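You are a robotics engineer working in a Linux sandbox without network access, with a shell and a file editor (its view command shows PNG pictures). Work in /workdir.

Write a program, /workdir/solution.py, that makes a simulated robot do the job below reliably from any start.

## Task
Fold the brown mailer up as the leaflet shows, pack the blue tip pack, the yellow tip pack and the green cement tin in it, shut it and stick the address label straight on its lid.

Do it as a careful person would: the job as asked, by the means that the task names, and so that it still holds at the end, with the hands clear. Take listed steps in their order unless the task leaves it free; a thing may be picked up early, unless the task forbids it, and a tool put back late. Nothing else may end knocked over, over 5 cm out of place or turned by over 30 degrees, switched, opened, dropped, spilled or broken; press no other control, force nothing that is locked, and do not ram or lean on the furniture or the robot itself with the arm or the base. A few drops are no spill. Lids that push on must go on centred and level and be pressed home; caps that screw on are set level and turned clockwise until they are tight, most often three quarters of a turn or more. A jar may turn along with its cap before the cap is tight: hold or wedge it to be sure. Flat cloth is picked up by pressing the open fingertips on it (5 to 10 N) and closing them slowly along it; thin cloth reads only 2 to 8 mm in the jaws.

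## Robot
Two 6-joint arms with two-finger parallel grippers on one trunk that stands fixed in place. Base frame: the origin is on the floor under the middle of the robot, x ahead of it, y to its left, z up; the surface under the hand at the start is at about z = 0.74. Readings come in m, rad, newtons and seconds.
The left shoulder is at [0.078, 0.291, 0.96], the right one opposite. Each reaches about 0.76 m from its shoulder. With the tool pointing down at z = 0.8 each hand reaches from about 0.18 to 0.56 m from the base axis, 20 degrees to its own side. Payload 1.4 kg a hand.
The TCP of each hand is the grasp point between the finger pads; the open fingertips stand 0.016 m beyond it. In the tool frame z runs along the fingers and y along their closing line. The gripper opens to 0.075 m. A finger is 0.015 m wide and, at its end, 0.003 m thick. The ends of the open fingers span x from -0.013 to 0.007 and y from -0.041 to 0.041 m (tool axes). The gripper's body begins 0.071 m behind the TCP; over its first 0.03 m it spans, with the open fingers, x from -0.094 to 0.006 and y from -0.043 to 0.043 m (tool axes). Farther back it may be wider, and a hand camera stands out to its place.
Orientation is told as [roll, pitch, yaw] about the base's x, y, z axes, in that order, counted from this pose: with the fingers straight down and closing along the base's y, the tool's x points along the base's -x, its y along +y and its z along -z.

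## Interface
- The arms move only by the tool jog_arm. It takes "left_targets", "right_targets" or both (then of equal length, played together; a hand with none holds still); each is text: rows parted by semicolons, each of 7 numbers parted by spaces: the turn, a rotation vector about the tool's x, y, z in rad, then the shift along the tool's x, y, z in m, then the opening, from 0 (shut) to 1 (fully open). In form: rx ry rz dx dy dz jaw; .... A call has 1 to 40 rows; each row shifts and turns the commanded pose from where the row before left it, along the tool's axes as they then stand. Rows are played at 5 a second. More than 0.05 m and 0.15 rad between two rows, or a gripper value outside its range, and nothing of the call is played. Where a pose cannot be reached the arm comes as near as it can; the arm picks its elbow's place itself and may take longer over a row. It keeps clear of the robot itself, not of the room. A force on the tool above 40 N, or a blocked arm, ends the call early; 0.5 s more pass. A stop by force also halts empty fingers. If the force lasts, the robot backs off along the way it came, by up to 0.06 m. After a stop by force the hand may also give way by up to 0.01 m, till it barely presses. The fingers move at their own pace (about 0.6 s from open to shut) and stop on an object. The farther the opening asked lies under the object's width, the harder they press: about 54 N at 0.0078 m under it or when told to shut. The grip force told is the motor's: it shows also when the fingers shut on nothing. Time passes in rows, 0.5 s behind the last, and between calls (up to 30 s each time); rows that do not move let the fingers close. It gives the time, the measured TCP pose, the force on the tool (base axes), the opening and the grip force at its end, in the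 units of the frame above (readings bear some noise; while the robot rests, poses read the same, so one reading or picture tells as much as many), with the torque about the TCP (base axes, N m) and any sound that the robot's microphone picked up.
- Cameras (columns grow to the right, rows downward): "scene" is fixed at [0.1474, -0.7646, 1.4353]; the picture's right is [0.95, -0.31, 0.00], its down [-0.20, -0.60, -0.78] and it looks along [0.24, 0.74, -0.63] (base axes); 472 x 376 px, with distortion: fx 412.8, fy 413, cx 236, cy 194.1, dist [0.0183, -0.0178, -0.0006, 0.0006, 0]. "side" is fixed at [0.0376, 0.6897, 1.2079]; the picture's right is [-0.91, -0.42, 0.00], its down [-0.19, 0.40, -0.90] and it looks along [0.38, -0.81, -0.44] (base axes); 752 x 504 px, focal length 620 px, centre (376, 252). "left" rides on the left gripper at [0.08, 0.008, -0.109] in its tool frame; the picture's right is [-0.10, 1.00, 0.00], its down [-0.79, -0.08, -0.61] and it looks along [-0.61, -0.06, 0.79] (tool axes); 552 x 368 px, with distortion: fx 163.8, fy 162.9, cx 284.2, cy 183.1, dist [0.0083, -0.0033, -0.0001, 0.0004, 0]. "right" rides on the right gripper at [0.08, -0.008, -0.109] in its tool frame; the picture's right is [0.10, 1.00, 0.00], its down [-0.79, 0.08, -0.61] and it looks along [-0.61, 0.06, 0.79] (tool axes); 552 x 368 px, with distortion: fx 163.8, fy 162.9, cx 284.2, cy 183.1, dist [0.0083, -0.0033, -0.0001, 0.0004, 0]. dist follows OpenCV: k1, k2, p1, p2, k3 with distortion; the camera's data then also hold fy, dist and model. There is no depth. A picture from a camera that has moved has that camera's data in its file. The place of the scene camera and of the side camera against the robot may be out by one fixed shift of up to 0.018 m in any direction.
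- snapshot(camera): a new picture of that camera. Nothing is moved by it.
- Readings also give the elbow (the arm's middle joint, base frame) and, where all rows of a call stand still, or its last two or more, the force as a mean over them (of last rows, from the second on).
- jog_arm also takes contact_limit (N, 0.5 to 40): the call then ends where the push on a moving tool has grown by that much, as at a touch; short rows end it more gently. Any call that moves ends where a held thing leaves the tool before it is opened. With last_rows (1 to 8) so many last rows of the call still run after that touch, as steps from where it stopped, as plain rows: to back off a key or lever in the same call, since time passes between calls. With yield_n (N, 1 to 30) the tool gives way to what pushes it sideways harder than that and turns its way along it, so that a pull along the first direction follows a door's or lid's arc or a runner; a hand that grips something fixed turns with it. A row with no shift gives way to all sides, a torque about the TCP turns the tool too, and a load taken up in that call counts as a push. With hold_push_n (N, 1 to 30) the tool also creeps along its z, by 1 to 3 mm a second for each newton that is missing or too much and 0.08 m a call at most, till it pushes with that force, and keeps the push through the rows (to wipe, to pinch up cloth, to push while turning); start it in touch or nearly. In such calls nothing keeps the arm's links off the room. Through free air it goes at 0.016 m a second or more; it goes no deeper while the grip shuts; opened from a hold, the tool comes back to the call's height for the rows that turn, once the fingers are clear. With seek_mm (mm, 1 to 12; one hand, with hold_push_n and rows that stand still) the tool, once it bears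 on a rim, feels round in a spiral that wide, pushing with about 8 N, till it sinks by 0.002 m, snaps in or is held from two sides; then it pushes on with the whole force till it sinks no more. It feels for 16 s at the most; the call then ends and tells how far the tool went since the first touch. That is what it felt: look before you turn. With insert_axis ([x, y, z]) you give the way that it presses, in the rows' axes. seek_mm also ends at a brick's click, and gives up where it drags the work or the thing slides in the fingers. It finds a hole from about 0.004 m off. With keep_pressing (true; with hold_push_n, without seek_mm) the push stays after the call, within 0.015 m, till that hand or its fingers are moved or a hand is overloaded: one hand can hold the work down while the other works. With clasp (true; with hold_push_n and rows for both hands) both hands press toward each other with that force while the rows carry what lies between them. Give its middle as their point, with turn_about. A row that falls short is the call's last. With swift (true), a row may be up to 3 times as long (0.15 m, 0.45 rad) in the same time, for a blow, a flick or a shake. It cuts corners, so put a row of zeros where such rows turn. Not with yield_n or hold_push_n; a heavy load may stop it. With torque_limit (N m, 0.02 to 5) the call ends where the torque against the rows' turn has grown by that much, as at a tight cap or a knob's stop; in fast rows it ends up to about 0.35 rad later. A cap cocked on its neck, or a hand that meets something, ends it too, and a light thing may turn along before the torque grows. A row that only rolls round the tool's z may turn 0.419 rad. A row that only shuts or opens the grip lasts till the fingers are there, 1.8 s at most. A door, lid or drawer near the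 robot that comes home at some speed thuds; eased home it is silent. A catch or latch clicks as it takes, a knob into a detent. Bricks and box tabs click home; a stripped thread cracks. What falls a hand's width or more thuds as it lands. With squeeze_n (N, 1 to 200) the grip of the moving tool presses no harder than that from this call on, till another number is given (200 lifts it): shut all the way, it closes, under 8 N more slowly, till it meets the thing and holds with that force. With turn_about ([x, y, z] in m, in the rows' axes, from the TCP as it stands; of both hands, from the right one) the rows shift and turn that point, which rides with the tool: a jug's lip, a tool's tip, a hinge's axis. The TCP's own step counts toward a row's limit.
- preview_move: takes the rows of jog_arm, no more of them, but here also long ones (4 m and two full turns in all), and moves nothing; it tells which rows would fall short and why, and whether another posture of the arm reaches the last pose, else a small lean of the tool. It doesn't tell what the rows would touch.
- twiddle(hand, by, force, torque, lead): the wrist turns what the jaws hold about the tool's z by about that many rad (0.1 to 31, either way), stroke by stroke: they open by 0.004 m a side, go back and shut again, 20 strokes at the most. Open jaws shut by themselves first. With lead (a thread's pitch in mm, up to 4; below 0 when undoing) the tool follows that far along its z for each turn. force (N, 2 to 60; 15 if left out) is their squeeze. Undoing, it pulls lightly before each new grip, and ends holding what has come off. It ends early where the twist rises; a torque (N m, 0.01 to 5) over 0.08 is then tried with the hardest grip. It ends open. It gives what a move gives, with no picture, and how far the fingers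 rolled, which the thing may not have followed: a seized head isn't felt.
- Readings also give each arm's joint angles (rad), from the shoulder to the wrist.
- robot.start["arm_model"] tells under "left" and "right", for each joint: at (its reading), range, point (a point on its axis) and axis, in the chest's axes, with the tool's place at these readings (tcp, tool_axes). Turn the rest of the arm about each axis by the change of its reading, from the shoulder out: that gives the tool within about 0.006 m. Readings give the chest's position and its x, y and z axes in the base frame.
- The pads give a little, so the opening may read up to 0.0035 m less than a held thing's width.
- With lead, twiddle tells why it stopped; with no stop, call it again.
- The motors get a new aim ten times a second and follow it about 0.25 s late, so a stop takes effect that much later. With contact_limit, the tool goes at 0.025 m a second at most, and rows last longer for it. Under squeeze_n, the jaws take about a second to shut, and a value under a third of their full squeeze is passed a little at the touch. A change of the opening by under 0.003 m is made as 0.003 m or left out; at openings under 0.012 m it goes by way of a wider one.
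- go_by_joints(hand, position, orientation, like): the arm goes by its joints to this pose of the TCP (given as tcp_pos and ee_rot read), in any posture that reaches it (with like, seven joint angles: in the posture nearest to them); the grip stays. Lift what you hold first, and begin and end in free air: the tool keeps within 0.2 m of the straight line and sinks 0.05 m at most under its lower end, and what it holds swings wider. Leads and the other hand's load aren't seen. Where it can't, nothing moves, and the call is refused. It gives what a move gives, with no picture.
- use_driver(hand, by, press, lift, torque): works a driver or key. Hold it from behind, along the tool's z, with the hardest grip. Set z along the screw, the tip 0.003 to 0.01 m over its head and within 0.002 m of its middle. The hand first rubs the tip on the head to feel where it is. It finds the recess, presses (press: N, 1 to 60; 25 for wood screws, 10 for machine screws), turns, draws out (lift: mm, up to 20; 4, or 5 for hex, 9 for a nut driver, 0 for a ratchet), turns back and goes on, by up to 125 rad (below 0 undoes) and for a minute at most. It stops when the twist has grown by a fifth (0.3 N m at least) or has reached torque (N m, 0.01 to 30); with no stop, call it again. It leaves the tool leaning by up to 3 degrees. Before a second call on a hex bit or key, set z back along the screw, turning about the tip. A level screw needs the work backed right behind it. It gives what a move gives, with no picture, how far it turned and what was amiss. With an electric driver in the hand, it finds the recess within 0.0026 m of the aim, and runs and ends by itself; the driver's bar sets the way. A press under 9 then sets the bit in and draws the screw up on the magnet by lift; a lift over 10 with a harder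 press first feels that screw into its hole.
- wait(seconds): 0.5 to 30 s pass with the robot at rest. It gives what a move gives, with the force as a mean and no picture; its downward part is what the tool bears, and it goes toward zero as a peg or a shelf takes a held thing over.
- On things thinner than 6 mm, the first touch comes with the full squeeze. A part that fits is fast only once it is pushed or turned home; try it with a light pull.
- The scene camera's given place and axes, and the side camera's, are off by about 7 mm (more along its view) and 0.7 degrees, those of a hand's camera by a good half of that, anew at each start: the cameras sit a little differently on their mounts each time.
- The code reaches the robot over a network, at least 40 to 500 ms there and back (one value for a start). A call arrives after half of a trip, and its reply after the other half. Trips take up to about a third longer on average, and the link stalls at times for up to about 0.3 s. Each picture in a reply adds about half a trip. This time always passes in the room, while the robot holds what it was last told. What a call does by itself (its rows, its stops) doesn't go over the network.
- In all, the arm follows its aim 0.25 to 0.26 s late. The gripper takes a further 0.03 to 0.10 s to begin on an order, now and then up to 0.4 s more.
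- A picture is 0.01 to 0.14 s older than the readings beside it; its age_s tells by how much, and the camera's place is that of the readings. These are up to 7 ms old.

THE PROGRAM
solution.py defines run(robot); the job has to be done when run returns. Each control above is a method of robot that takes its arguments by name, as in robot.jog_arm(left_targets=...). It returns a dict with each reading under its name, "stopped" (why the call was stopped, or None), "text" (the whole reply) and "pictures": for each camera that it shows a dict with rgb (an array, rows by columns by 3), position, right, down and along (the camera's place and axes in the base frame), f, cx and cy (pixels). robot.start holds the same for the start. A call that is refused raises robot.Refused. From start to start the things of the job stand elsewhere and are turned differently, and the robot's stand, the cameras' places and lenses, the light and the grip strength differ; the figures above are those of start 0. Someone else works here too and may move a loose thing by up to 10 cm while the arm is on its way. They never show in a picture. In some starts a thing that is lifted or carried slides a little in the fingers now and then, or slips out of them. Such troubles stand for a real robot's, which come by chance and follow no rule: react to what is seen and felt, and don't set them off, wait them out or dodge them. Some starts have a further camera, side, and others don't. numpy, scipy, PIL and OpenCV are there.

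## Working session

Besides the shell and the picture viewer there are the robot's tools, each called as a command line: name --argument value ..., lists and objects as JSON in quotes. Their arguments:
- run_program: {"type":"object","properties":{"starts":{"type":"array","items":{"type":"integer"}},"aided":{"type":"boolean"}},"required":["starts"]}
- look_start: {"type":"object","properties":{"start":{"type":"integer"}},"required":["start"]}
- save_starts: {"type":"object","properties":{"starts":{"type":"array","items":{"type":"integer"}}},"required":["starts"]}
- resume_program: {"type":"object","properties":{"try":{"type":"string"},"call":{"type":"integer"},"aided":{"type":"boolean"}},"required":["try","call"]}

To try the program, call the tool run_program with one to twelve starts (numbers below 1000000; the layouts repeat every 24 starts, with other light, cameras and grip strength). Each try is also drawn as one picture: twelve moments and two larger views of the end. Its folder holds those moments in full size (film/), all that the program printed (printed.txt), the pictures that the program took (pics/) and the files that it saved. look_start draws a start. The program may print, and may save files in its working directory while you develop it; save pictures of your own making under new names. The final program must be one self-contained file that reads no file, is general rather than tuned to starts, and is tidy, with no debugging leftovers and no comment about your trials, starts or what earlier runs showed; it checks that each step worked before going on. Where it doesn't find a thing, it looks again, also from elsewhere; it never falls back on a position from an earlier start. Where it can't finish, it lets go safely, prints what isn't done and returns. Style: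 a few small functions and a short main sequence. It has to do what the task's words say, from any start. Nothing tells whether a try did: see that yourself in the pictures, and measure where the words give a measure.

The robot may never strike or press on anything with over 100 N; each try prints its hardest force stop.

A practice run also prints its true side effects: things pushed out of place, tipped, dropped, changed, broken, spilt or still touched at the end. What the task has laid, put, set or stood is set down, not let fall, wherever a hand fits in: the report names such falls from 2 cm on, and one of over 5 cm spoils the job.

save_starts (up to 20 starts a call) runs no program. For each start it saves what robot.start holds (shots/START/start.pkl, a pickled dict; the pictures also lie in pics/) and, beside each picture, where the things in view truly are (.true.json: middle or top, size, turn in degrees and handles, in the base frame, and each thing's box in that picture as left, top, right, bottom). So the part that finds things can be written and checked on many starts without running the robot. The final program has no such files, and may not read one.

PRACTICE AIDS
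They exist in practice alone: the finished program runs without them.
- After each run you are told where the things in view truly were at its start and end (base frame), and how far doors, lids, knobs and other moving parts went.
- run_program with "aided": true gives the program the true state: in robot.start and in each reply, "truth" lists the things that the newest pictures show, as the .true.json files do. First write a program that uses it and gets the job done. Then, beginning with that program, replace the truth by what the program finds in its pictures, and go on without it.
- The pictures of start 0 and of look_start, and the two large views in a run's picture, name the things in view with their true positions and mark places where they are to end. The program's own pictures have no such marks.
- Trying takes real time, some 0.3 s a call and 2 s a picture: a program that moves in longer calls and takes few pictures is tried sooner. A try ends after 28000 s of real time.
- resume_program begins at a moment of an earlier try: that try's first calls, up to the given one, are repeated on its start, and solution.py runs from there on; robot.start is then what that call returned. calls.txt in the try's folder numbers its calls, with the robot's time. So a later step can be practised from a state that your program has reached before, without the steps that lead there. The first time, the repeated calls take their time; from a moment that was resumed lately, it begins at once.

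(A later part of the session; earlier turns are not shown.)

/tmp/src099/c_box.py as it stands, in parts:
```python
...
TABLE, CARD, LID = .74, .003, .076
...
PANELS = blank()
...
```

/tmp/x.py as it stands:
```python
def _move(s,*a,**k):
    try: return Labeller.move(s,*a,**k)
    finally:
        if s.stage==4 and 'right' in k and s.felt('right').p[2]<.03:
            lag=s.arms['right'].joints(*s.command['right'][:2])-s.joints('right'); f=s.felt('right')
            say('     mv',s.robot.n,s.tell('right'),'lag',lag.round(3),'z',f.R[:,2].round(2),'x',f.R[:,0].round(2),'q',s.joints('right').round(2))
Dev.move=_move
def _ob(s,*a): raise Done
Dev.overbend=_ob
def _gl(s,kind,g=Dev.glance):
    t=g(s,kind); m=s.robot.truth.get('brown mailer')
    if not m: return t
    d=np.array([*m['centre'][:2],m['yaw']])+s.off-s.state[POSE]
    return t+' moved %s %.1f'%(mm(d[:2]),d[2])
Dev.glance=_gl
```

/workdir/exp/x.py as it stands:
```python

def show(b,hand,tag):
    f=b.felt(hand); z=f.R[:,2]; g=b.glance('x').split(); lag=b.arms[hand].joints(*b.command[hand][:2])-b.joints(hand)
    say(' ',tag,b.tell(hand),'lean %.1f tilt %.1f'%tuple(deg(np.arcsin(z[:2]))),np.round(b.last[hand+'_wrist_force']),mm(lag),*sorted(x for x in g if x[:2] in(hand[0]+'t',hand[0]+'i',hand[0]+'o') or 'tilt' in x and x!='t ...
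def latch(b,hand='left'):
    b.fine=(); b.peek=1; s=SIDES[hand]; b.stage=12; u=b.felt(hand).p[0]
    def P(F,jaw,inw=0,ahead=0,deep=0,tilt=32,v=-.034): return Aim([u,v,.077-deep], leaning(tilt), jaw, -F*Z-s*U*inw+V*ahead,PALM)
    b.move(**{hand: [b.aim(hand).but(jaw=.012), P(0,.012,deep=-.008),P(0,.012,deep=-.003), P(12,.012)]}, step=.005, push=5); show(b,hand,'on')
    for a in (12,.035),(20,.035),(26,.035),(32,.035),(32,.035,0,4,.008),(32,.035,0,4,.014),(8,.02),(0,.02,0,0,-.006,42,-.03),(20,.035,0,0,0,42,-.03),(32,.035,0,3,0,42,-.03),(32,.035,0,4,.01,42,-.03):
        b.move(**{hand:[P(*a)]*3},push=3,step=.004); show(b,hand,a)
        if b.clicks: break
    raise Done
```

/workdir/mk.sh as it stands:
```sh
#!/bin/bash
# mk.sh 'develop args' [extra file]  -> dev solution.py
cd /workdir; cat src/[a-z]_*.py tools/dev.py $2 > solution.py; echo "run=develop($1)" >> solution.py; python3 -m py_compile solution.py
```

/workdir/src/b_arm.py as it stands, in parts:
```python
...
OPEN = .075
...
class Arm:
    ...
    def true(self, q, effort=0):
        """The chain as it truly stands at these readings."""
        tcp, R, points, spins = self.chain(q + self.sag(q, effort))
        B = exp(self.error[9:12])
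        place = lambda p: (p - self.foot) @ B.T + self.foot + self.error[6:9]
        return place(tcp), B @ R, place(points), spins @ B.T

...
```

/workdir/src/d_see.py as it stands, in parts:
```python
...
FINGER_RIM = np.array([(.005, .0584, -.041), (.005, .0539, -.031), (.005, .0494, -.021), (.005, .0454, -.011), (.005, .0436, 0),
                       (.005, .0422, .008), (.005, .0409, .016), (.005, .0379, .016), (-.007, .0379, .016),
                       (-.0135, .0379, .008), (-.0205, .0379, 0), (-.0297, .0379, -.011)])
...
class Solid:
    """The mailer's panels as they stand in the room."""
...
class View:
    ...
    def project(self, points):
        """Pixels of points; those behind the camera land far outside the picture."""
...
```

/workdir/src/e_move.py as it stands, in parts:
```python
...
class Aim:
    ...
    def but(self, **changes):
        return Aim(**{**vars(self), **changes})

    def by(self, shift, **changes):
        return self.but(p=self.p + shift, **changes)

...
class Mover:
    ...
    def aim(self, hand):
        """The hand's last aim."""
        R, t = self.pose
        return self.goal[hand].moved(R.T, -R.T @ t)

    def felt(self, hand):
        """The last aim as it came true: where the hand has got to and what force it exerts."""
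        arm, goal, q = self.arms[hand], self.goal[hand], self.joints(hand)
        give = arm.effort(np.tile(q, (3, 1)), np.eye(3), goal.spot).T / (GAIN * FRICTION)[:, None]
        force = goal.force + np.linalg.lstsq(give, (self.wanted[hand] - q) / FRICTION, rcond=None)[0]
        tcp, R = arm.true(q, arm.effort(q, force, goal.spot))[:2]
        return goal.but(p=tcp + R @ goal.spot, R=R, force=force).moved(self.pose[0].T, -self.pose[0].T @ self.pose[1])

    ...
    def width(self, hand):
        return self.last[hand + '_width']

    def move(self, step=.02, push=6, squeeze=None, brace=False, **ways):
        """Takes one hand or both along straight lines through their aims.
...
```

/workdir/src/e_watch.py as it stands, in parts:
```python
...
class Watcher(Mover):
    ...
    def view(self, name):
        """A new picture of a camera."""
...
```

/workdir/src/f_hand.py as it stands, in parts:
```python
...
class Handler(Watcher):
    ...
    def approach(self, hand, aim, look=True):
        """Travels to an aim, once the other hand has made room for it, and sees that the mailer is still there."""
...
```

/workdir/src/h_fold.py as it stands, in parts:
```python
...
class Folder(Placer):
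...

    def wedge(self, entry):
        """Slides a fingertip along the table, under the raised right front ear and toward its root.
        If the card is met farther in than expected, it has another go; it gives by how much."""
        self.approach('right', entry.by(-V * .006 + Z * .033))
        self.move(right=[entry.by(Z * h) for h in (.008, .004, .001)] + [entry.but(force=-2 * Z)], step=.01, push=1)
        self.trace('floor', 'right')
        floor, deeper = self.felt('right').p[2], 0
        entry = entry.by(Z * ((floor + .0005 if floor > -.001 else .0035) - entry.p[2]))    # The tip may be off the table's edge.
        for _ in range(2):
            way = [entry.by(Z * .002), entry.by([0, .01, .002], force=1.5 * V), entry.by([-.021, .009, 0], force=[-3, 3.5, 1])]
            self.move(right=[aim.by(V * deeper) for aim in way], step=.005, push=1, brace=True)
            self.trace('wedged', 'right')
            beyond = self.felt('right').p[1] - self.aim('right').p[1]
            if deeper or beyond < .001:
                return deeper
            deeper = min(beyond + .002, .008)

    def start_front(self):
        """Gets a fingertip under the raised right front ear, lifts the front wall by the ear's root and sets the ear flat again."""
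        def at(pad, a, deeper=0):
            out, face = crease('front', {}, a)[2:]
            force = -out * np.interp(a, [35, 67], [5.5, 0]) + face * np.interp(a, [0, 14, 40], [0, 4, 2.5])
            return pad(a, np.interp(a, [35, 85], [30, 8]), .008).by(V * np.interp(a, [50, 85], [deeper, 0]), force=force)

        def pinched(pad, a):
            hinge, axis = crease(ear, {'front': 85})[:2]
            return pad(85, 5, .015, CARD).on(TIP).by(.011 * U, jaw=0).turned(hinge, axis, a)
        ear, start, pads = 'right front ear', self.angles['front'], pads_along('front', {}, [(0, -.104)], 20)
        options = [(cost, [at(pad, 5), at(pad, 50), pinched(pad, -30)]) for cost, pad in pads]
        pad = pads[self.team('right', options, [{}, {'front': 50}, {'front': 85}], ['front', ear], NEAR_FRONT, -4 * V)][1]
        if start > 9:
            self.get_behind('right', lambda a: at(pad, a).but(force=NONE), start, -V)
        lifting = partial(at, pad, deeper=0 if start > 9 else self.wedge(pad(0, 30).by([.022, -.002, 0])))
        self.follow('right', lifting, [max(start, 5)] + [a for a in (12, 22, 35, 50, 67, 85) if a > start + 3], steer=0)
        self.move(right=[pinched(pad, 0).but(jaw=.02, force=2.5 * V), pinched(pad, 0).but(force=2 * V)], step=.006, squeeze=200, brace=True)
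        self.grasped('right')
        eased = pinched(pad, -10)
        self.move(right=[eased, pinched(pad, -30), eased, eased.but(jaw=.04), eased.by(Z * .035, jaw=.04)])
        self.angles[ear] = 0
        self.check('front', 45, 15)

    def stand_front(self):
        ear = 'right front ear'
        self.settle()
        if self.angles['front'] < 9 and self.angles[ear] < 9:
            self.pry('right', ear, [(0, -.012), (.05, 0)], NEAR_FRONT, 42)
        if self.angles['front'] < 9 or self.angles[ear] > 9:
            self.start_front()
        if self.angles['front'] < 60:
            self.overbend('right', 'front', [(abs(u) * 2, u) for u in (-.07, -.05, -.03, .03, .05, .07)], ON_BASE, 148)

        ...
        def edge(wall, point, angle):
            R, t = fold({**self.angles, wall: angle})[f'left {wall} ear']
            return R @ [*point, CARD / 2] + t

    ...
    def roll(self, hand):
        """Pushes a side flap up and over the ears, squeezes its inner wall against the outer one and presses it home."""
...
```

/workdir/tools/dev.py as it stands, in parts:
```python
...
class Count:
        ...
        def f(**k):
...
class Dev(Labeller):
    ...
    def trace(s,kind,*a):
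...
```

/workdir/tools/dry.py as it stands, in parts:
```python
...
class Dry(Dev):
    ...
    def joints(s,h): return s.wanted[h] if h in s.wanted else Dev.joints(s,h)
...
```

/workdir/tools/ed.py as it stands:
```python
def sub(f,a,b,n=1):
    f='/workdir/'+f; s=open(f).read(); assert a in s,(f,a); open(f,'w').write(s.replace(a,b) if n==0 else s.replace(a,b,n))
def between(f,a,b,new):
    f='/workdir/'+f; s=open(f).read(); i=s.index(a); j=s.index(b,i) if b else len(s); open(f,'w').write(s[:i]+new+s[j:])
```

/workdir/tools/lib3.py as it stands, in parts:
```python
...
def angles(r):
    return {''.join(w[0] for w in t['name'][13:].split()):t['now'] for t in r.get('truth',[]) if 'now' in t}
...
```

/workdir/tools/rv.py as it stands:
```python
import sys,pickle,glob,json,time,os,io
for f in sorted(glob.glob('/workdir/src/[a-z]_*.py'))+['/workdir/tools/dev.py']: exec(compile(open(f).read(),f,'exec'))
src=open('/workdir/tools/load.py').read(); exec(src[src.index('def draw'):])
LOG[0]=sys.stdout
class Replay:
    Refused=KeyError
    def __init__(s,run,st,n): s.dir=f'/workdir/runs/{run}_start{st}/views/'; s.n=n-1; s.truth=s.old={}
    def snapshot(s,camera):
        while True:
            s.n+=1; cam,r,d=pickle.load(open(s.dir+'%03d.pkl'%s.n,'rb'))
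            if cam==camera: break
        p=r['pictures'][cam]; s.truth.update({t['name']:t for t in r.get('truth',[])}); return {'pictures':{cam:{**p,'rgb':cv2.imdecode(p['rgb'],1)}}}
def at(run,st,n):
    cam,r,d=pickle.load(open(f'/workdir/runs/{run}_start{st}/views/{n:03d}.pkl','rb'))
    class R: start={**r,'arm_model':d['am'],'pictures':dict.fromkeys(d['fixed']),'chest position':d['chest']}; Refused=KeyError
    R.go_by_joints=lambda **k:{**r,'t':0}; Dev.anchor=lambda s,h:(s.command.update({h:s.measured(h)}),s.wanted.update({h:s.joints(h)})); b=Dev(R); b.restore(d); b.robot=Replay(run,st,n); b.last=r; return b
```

```bash
cd /workdir && cat > /tmp/t.py <<'E'
exec(open('/workdir/tools/rv.py').read())
tiles=[]
for n,A in (91,{'right front ear':14}),(94,{'right front ear':17,'front':1}),(97,{'right front ear':20,'front':2}),(103,{'right front ear':34,'front':11}):
    b=at('150','132',n); v=b.view('right'); b.angles.update(A); f=b.felt('right'); R,t=b.pose
    w=R@f.p+t; c=v.project(w); S=12; k=40
    im=cv2.resize(cv2.getRectSubPix(np.clip(v.rgb*1.6,0,255).astype(np.uint8)[...,::-1].copy(),(2*k,2*k),tuple(c)),None,fx=S/2,fy=S/2,interpolation=cv2.INTER_CUBIC)
    P=lambda p:tuple(((v.project(p)-c+k)*S/2).round().astype(int))
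    so=Solid(b.pose,b.angles)
    for name,Rr,tt in zip(PANELS,so.turns,so.shifts):
        if name in('front','right front ear'):
            o=(PANELS[name].outline+Z*CARD/2)@Rr.T+tt
            for a,e in zip(o,np.roll(o,-1,0)):
                for q in np.linspace(a,e,15): cv2.circle(im,P(q),1,(0,255,0),-1)
    tcp,T=b.arms['right'].true(b.joints('right'))[:2]
    for s in 1,-1:
        for q in FINGER_RIM*[1,s,1]-[0,s*(OPEN-b.width('right'))/2,0]: cv2.circle(im,P(tcp+T@q),2,(0,255,255),-1)
    cv2.circle(im,P(w),3,(0,0,255),-1); tiles.append(im)
cv2.imwrite('v/m.png',np.vstack([np.hstack(tiles[:2]),np.hstack(tiles[2:])]))
E
python3 /tmp/t.py
```

```text
(no output)
```

View /workdir/v/m.png

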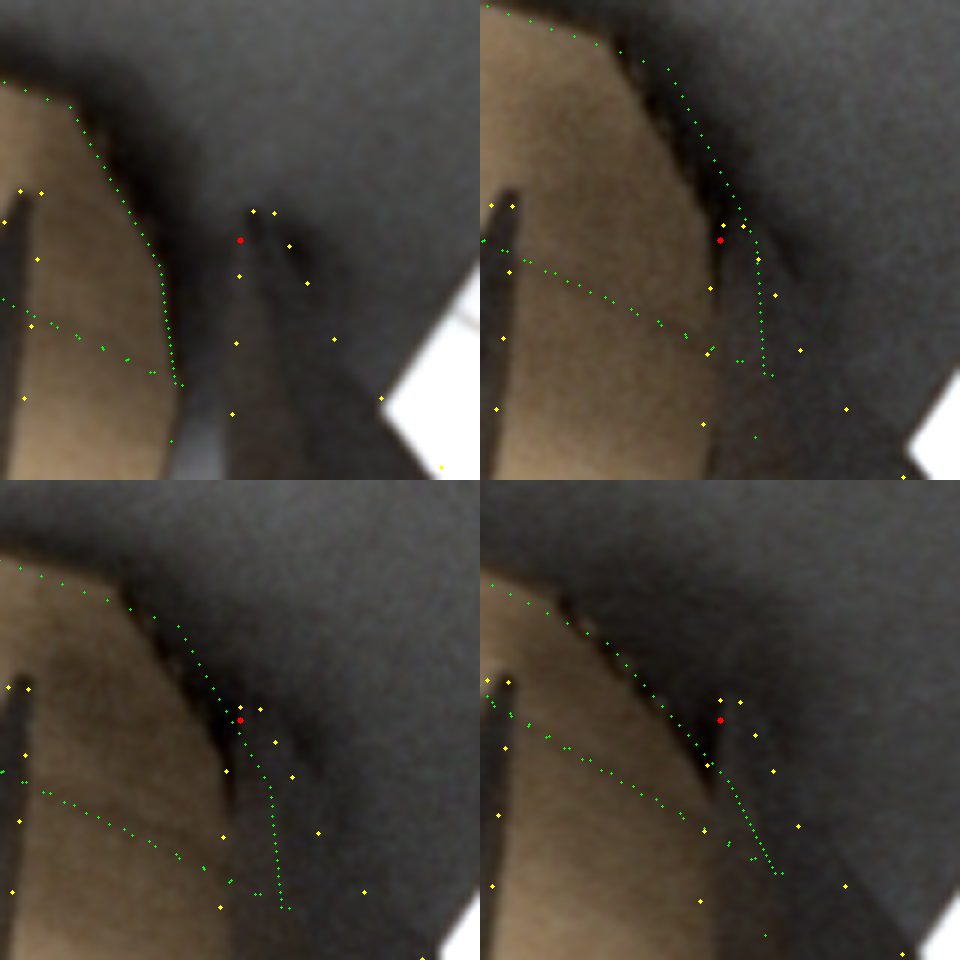

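```bash
cd /workdir && cat > /tmp/e.py <<'E'
from ed import *
between('src/h_fold.py','    def wedge(self, entry):','    def start_front(self):','''    def wedge(self, entry):
        """Slides a fingertip along the table, under the raised right front ear and toward its root."""
        self.approach('right', entry.by(-V * .006 + Z * .033))
        self.move(right=[entry.by(Z * h) for h in (.008, .004, .001)] + [entry.but(force=-2 * Z)], step=.01, push=1)
        self.trace('floor', 'right')
        floor = self.felt('right').p[2]
        entry = entry.by(Z * ((floor + .0005 if floor > -.001 else .0035) - entry.p[2]))    # The tip may be off the table's edge.
        self.move(right=[entry.by(Z * .001), entry.by([0, .01, .001], force=2 * V), entry.by([-.021, .009, 0], force=[-3, 3.5, 1])],
                  step=.005, push=1, brace=True)
        self.trace('wedged', 'right')

''')
sub('src/h_fold.py','''        lifting = partial(at, pad, deeper=0 if start > 9 else self.wedge(pad(0, 30).by([.022, -.002, 0])))
''','''        else:
            self.wedge(pad(0, 30).by([.022, -.002, 0]))
        lifting = partial(at, pad, deeper=np.clip(self.felt('right').p[1] - self.aim('right').p[1], 0, .005))
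''')
sub('src/h_fold.py','NEAR_FRONT, 42)','NEAR_FRONT, 54)')
E
PYTHONPATH=tools python3 /tmp/e.py; ./mk.sh "source='140',stage=3,stop=4,tries=3,peek=1,fine=(4,),steps=(4,)" /tmp/x.py
```

```text
(no output)
```

resume_program --try "140_start132" --call 66 --aided true

```text
start 132: the program ran to its end; ended at 199 s after 90 calls; force stops 0; side effects: parcel is still touched; picture: runs/151_start132/film.png
truly, at the start (base frame, m): brown mailer middle [0.434, -0.084, 0.741], turned -81.0 degrees; blue tip pack middle [0.406, 0.233, 0.749], turned 107.0 degrees; brown mailer inside top [0.437, -0.083, 0.743], turned -81.0 degrees; yellow tip pack middle [0.589, 0.238, 0.749], turned 104.0 degrees; green cement tin middle [0.498, 0.234, 0.748], turned -135.0 degrees; address label middle [0.57, -0.384, 0.815], turned -115.0 degrees; white dye bottle middle [0.385, -0.63, 0.782], turned -90.0 degrees; brown mailer right front ear middle [0.362, -0.217, 0.741], turned to -0.0 degrees (shut 90.0, open 0.0); brown mailer right inner wall middle [0.467, -0.295, 0.741], turned to 0.0 degrees (shut 90.0, open 0.0); brown mailer right wall top middle [0.461, -0.257, 0.741], turned to 0.0 degrees (shut 90.0, open 0.0); dauber brush middle [0.495, -0.63, 0.778], turned 90.0 degrees; brown mailer right outer wall middle [0.455, -0.217, 0.741], turned to -0.0 degrees (shut 90.0, open 0.0); brown polish tin middle [0.385, -0.72, 0.757], turned 90.0 degrees; label feeder middle [0.594, -0.395, 0.777], turned -115.0 degrees; brown mailer front wall middle [0.342, -0.098, 0.741], turned to -0.0 degrees (shut 90.0, open 0.0); black polish lid middle [0.495, -0.72, 0.747], turned 90.0 degrees
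truly, at the end (base frame, m): brown mailer middle [0.423, -0.075, 0.741], turned -78.0 degrees; blue tip pack middle [0.406, 0.233, 0.749], turned 107.0 degrees; brown mailer inside top [0.427, -0.074, 0.743], turned -78.0 degrees; yellow tip pack middle [0.589, 0.238, 0.749], turned 104.0 degrees; green cement tin middle [0.498, 0.234, 0.748], turned -135.0 degrees; address label middle [0.57, -0.384, 0.815], turned -115.0 degrees; brown mailer left outer wall middle [0.395, 0.057, 0.742], turned to 0.1 degrees (shut 90.0, open 0.0); brown mailer left front ear middle [0.318, 0.025, 0.766], turned to 0.0 degrees (shut 90.0, open 0.0); brown mailer right front ear middle [0.369, -0.21, 0.766], turned to 2.0 degrees (shut 90.0, open 0.0); brown mailer front wall middle [0.342, -0.093, 0.767], turned to 43.7 degrees (shut 90.0, open 0.0); brown mailer left wall top middle [0.386, 0.096, 0.742], turned to 0.1 degrees (shut 90.0, open 0.0); brown mailer left back ear middle [0.487, 0.062, 0.742], turned to 0.2 degrees (shut 90.0, open 0.0); brown mailer back wall middle [0.514, -0.055, 0.741], turned to -0.0 degrees (shut 90.0, open 0.0); brown mailer right outer wall middle [0.452, -0.207, 0.742], turned to 0.0 degrees (shut 90.0, open 0.0); brown mailer right wall top middle [0.46, -0.246, 0.742], turned to 0.0 degrees (shut 90.0, open 0.0); brown mailer left inner wall middle [0.378, 0.134, 0.742], turned to -0.0 degrees (shut 90.0, open 0.0)
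truly, parts that move: brown mailer right front ear turns from 90 (shut) to 0 (open) degrees: -0 at the start, -0 to 51.4 on the way, 2 at the end; brown mailer right inner wall turns from 90 (shut) to 0 (open) degrees: 0 at the start, 0 to 0 on the way, -0 at the end; brown mailer right wall top turns from 90 (shut) to 0 (open) degrees: 0 at the start, 0 to 0.1 on the way, 0 at the end; brown mailer right outer wall turns from 90 (shut) to 0 (open) degrees: -0 at the start, -0 to -0 on the way, 0 at the end; brown mailer front wall turns from 90 (shut) to 0 (open) degrees: -0 at the start, -0 to 85.8 on the way, 43.7 at the end; brown mailer left outer wall turns from 90 (shut) to 0 (open) degrees: -0 at the start, -0 to 0.2 on the way, 0.1 at the end; brown mailer left wall top turns from 90 (shut) to 0 (open) degrees: 0.1 at the start, 0.1 to 0.1 on the way, 0.1 at the end; brown mailer left inner wall turns from 90 (shut) to 0 (open) degrees: -0 at the start, -0 to -0 on the way, -0 at the end
Trying again, as the right hand missed its grip.
```

```bash
cd /workdir && grep -v 'found\|pair\|anchor\|astray\|look\| mv' runs/151_start132/log.txt | sed 's/ w[0-9.]* l \[.*|/ |/' | cut -c1-130 | tail -n +4 | head -36
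```

```text
  pried 77 r [127 -82 41] d[0 1 -1] F[-6 0 -4] w45.5 | [418 -78 741] -81 tilt0 rfe51 moved [0 0] 0.0
  floor 89 r [126 -133 1] d[0 -1 1] F[1 4 -8] w29.9 | [418 -78 741] -81 tilt0 rfe19 moved [0 0] -0.1
  wedged 91 r [112 -116 5] d[7 6 4] F[-5 2 1] w30.1 | [420 -77 741] -80 tilt0 rfe25 moved [2 1] 0.9
   step 12 r [116 -114 13] d[12 5 5] F[-2 5 0] | [421 -77 741] -79 tilt0 FR8 rfe27 moved [3 1] 1.9
   step 22 r [114 -112 23] d[10 4 2] F[-2 2 1] | [421 -77 742] -79 tilt0 FR15 rfe30 moved [3 1] 1.9
   step 35 r [113 -112 32] d[9 -4 -4] F[-2 2 1] | [421 -77 742] -79 tilt0 FR21 rfe33 moved [3 1] 1.9
   step 50 r [104 -91 49] d[0 6 -1] F[-1 -1 4] | [421 -76 741] -79 tilt0 FR9 rfe23 moved [3 2] 1.9
   step 67 r [99 -61 66] d[-5 20 6] F[0 -1 2] | [421 -76 741] -79 tilt0 FR9 rfe23 moved [3 2] 1.9
   step 85 r [103 -65 63] d[-1 -1 -4] F[0 -1 2] | [421 -76 741] -79 tilt0 FR9 rfe23 moved [3 2] 1.9
  follow 85 r [103 -65 63] d[-1 -1 -4] F[0 -1 2] w29.9 | [421 -76 741] -79 tilt0 FR9 rfe23 moved [3 2] 1.9
  pinch 106 r [112 -46 61] d[-3 16 1] F[0 -1 1] w0.0 | [421 -76 741] -79 tilt0 FR9 rfe23 moved [3 2] 1.9
  FAILED 107 the right hand missed its grip
  floor 134 r [127 -133 0] d[1 -2 0] F[1 4 -8] w29.9 | [421 -76 741] -79 tilt0 FR8 rfe9 moved [1 1] 0.1
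  wedged 136 r [115 -113 7] d[10 10 6] F[-6 -1 2] w30.1 | [422 -76 741] -79 tilt0 FR10 rfe21 moved [2 1] 0.1
   step 12 r [119 -109 17] d[15 10 8] F[-4 3 2] | [423 -75 741] -78 tilt0 FR17 rfe21 moved [3 2] 1.1
   step 22 r [118 -105 27] d[14 11 7] F[-4 0 3] | [423 -75 742] -78 tilt0 FR26 rfe21 moved [3 2] 1.1
   step 35 r [115 -106 37] d[11 2 2] F[-3 2 2] | [423 -75 741] -78 tilt0 FR30 rfe28 moved [3 2] 1.1
   step 50 r [114 -103 44] d[10 -6 -5] F[-2 0 5] | [423 -75 741] -78 tilt0 FR37 rfe31 moved [3 2] 1.1
   step 67 r [114 -86 60] d[10 -4 -1] F[-2 3 2] | [423 -75 741] -78 tilt0 FR56 rfe37 moved [3 2] 1.1
   step 85 r [112 -59 69] d[8 4 2] F[-2 3 0] | [423 -75 741] -78 tilt0 FR79 rfe37 moved [3 2] 1.1
  follow 85 r [112 -59 69] d[8 4 2] F[-2 3 0] w30.4 | [423 -75 741] -78 tilt0 FR79 rfe37 moved [3 2] 1.1
  pinch 151 r [114 -56 66] d[-1 6 7] F[0 3 -5] w1.8 | [423 -75 741] -78 tilt0 FR86 moved [3 2] 1.1
STOP 156
```

```bash
cd /workdir && ls src && wc -l src/* && cat final.sh mk.sh
```

```text
a_math.py
b_arm.py
c_box.py
d_see.py
e_move.py
e_watch.py
f_hand.py
g_place.py
h_fold.py
i_pack.py
j_shut.py
k_label.py
z_main.py
    51 src/a_math.py
   138 src/b_arm.py
   102 src/c_box.py
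   254 src/d_see.py
   302 src/e_move.py
   200 src/e_watch.py
   218 src/f_hand.py
   220 src/g_place.py
   360 src/h_fold.py
   126 src/i_pack.py
   136 src/j_shut.py
   152 src/k_label.py
    42 src/z_main.py
  2301 total
#!/bin/bash
# final-form solution.py: sources without the trace lines
cd /workdir; cat src/[a-z]_*.py | grep -v '^ *self\.trace(' > solution.py; python3 -m py_compile solution.py && grep -c '' solution.py; grep -n 'trace' solution.py; python3 -m pyflakes solution.py 2>/dev/null
#!/bin/bash
# mk.sh 'develop args' [extra file]  -> dev solution.py
cd /workdir; cat src/[a-z]_*.py tools/dev.py $2 > solution.py; echo "run=develop($1)" >> solution.py; python3 -m py_compile solution.py
```

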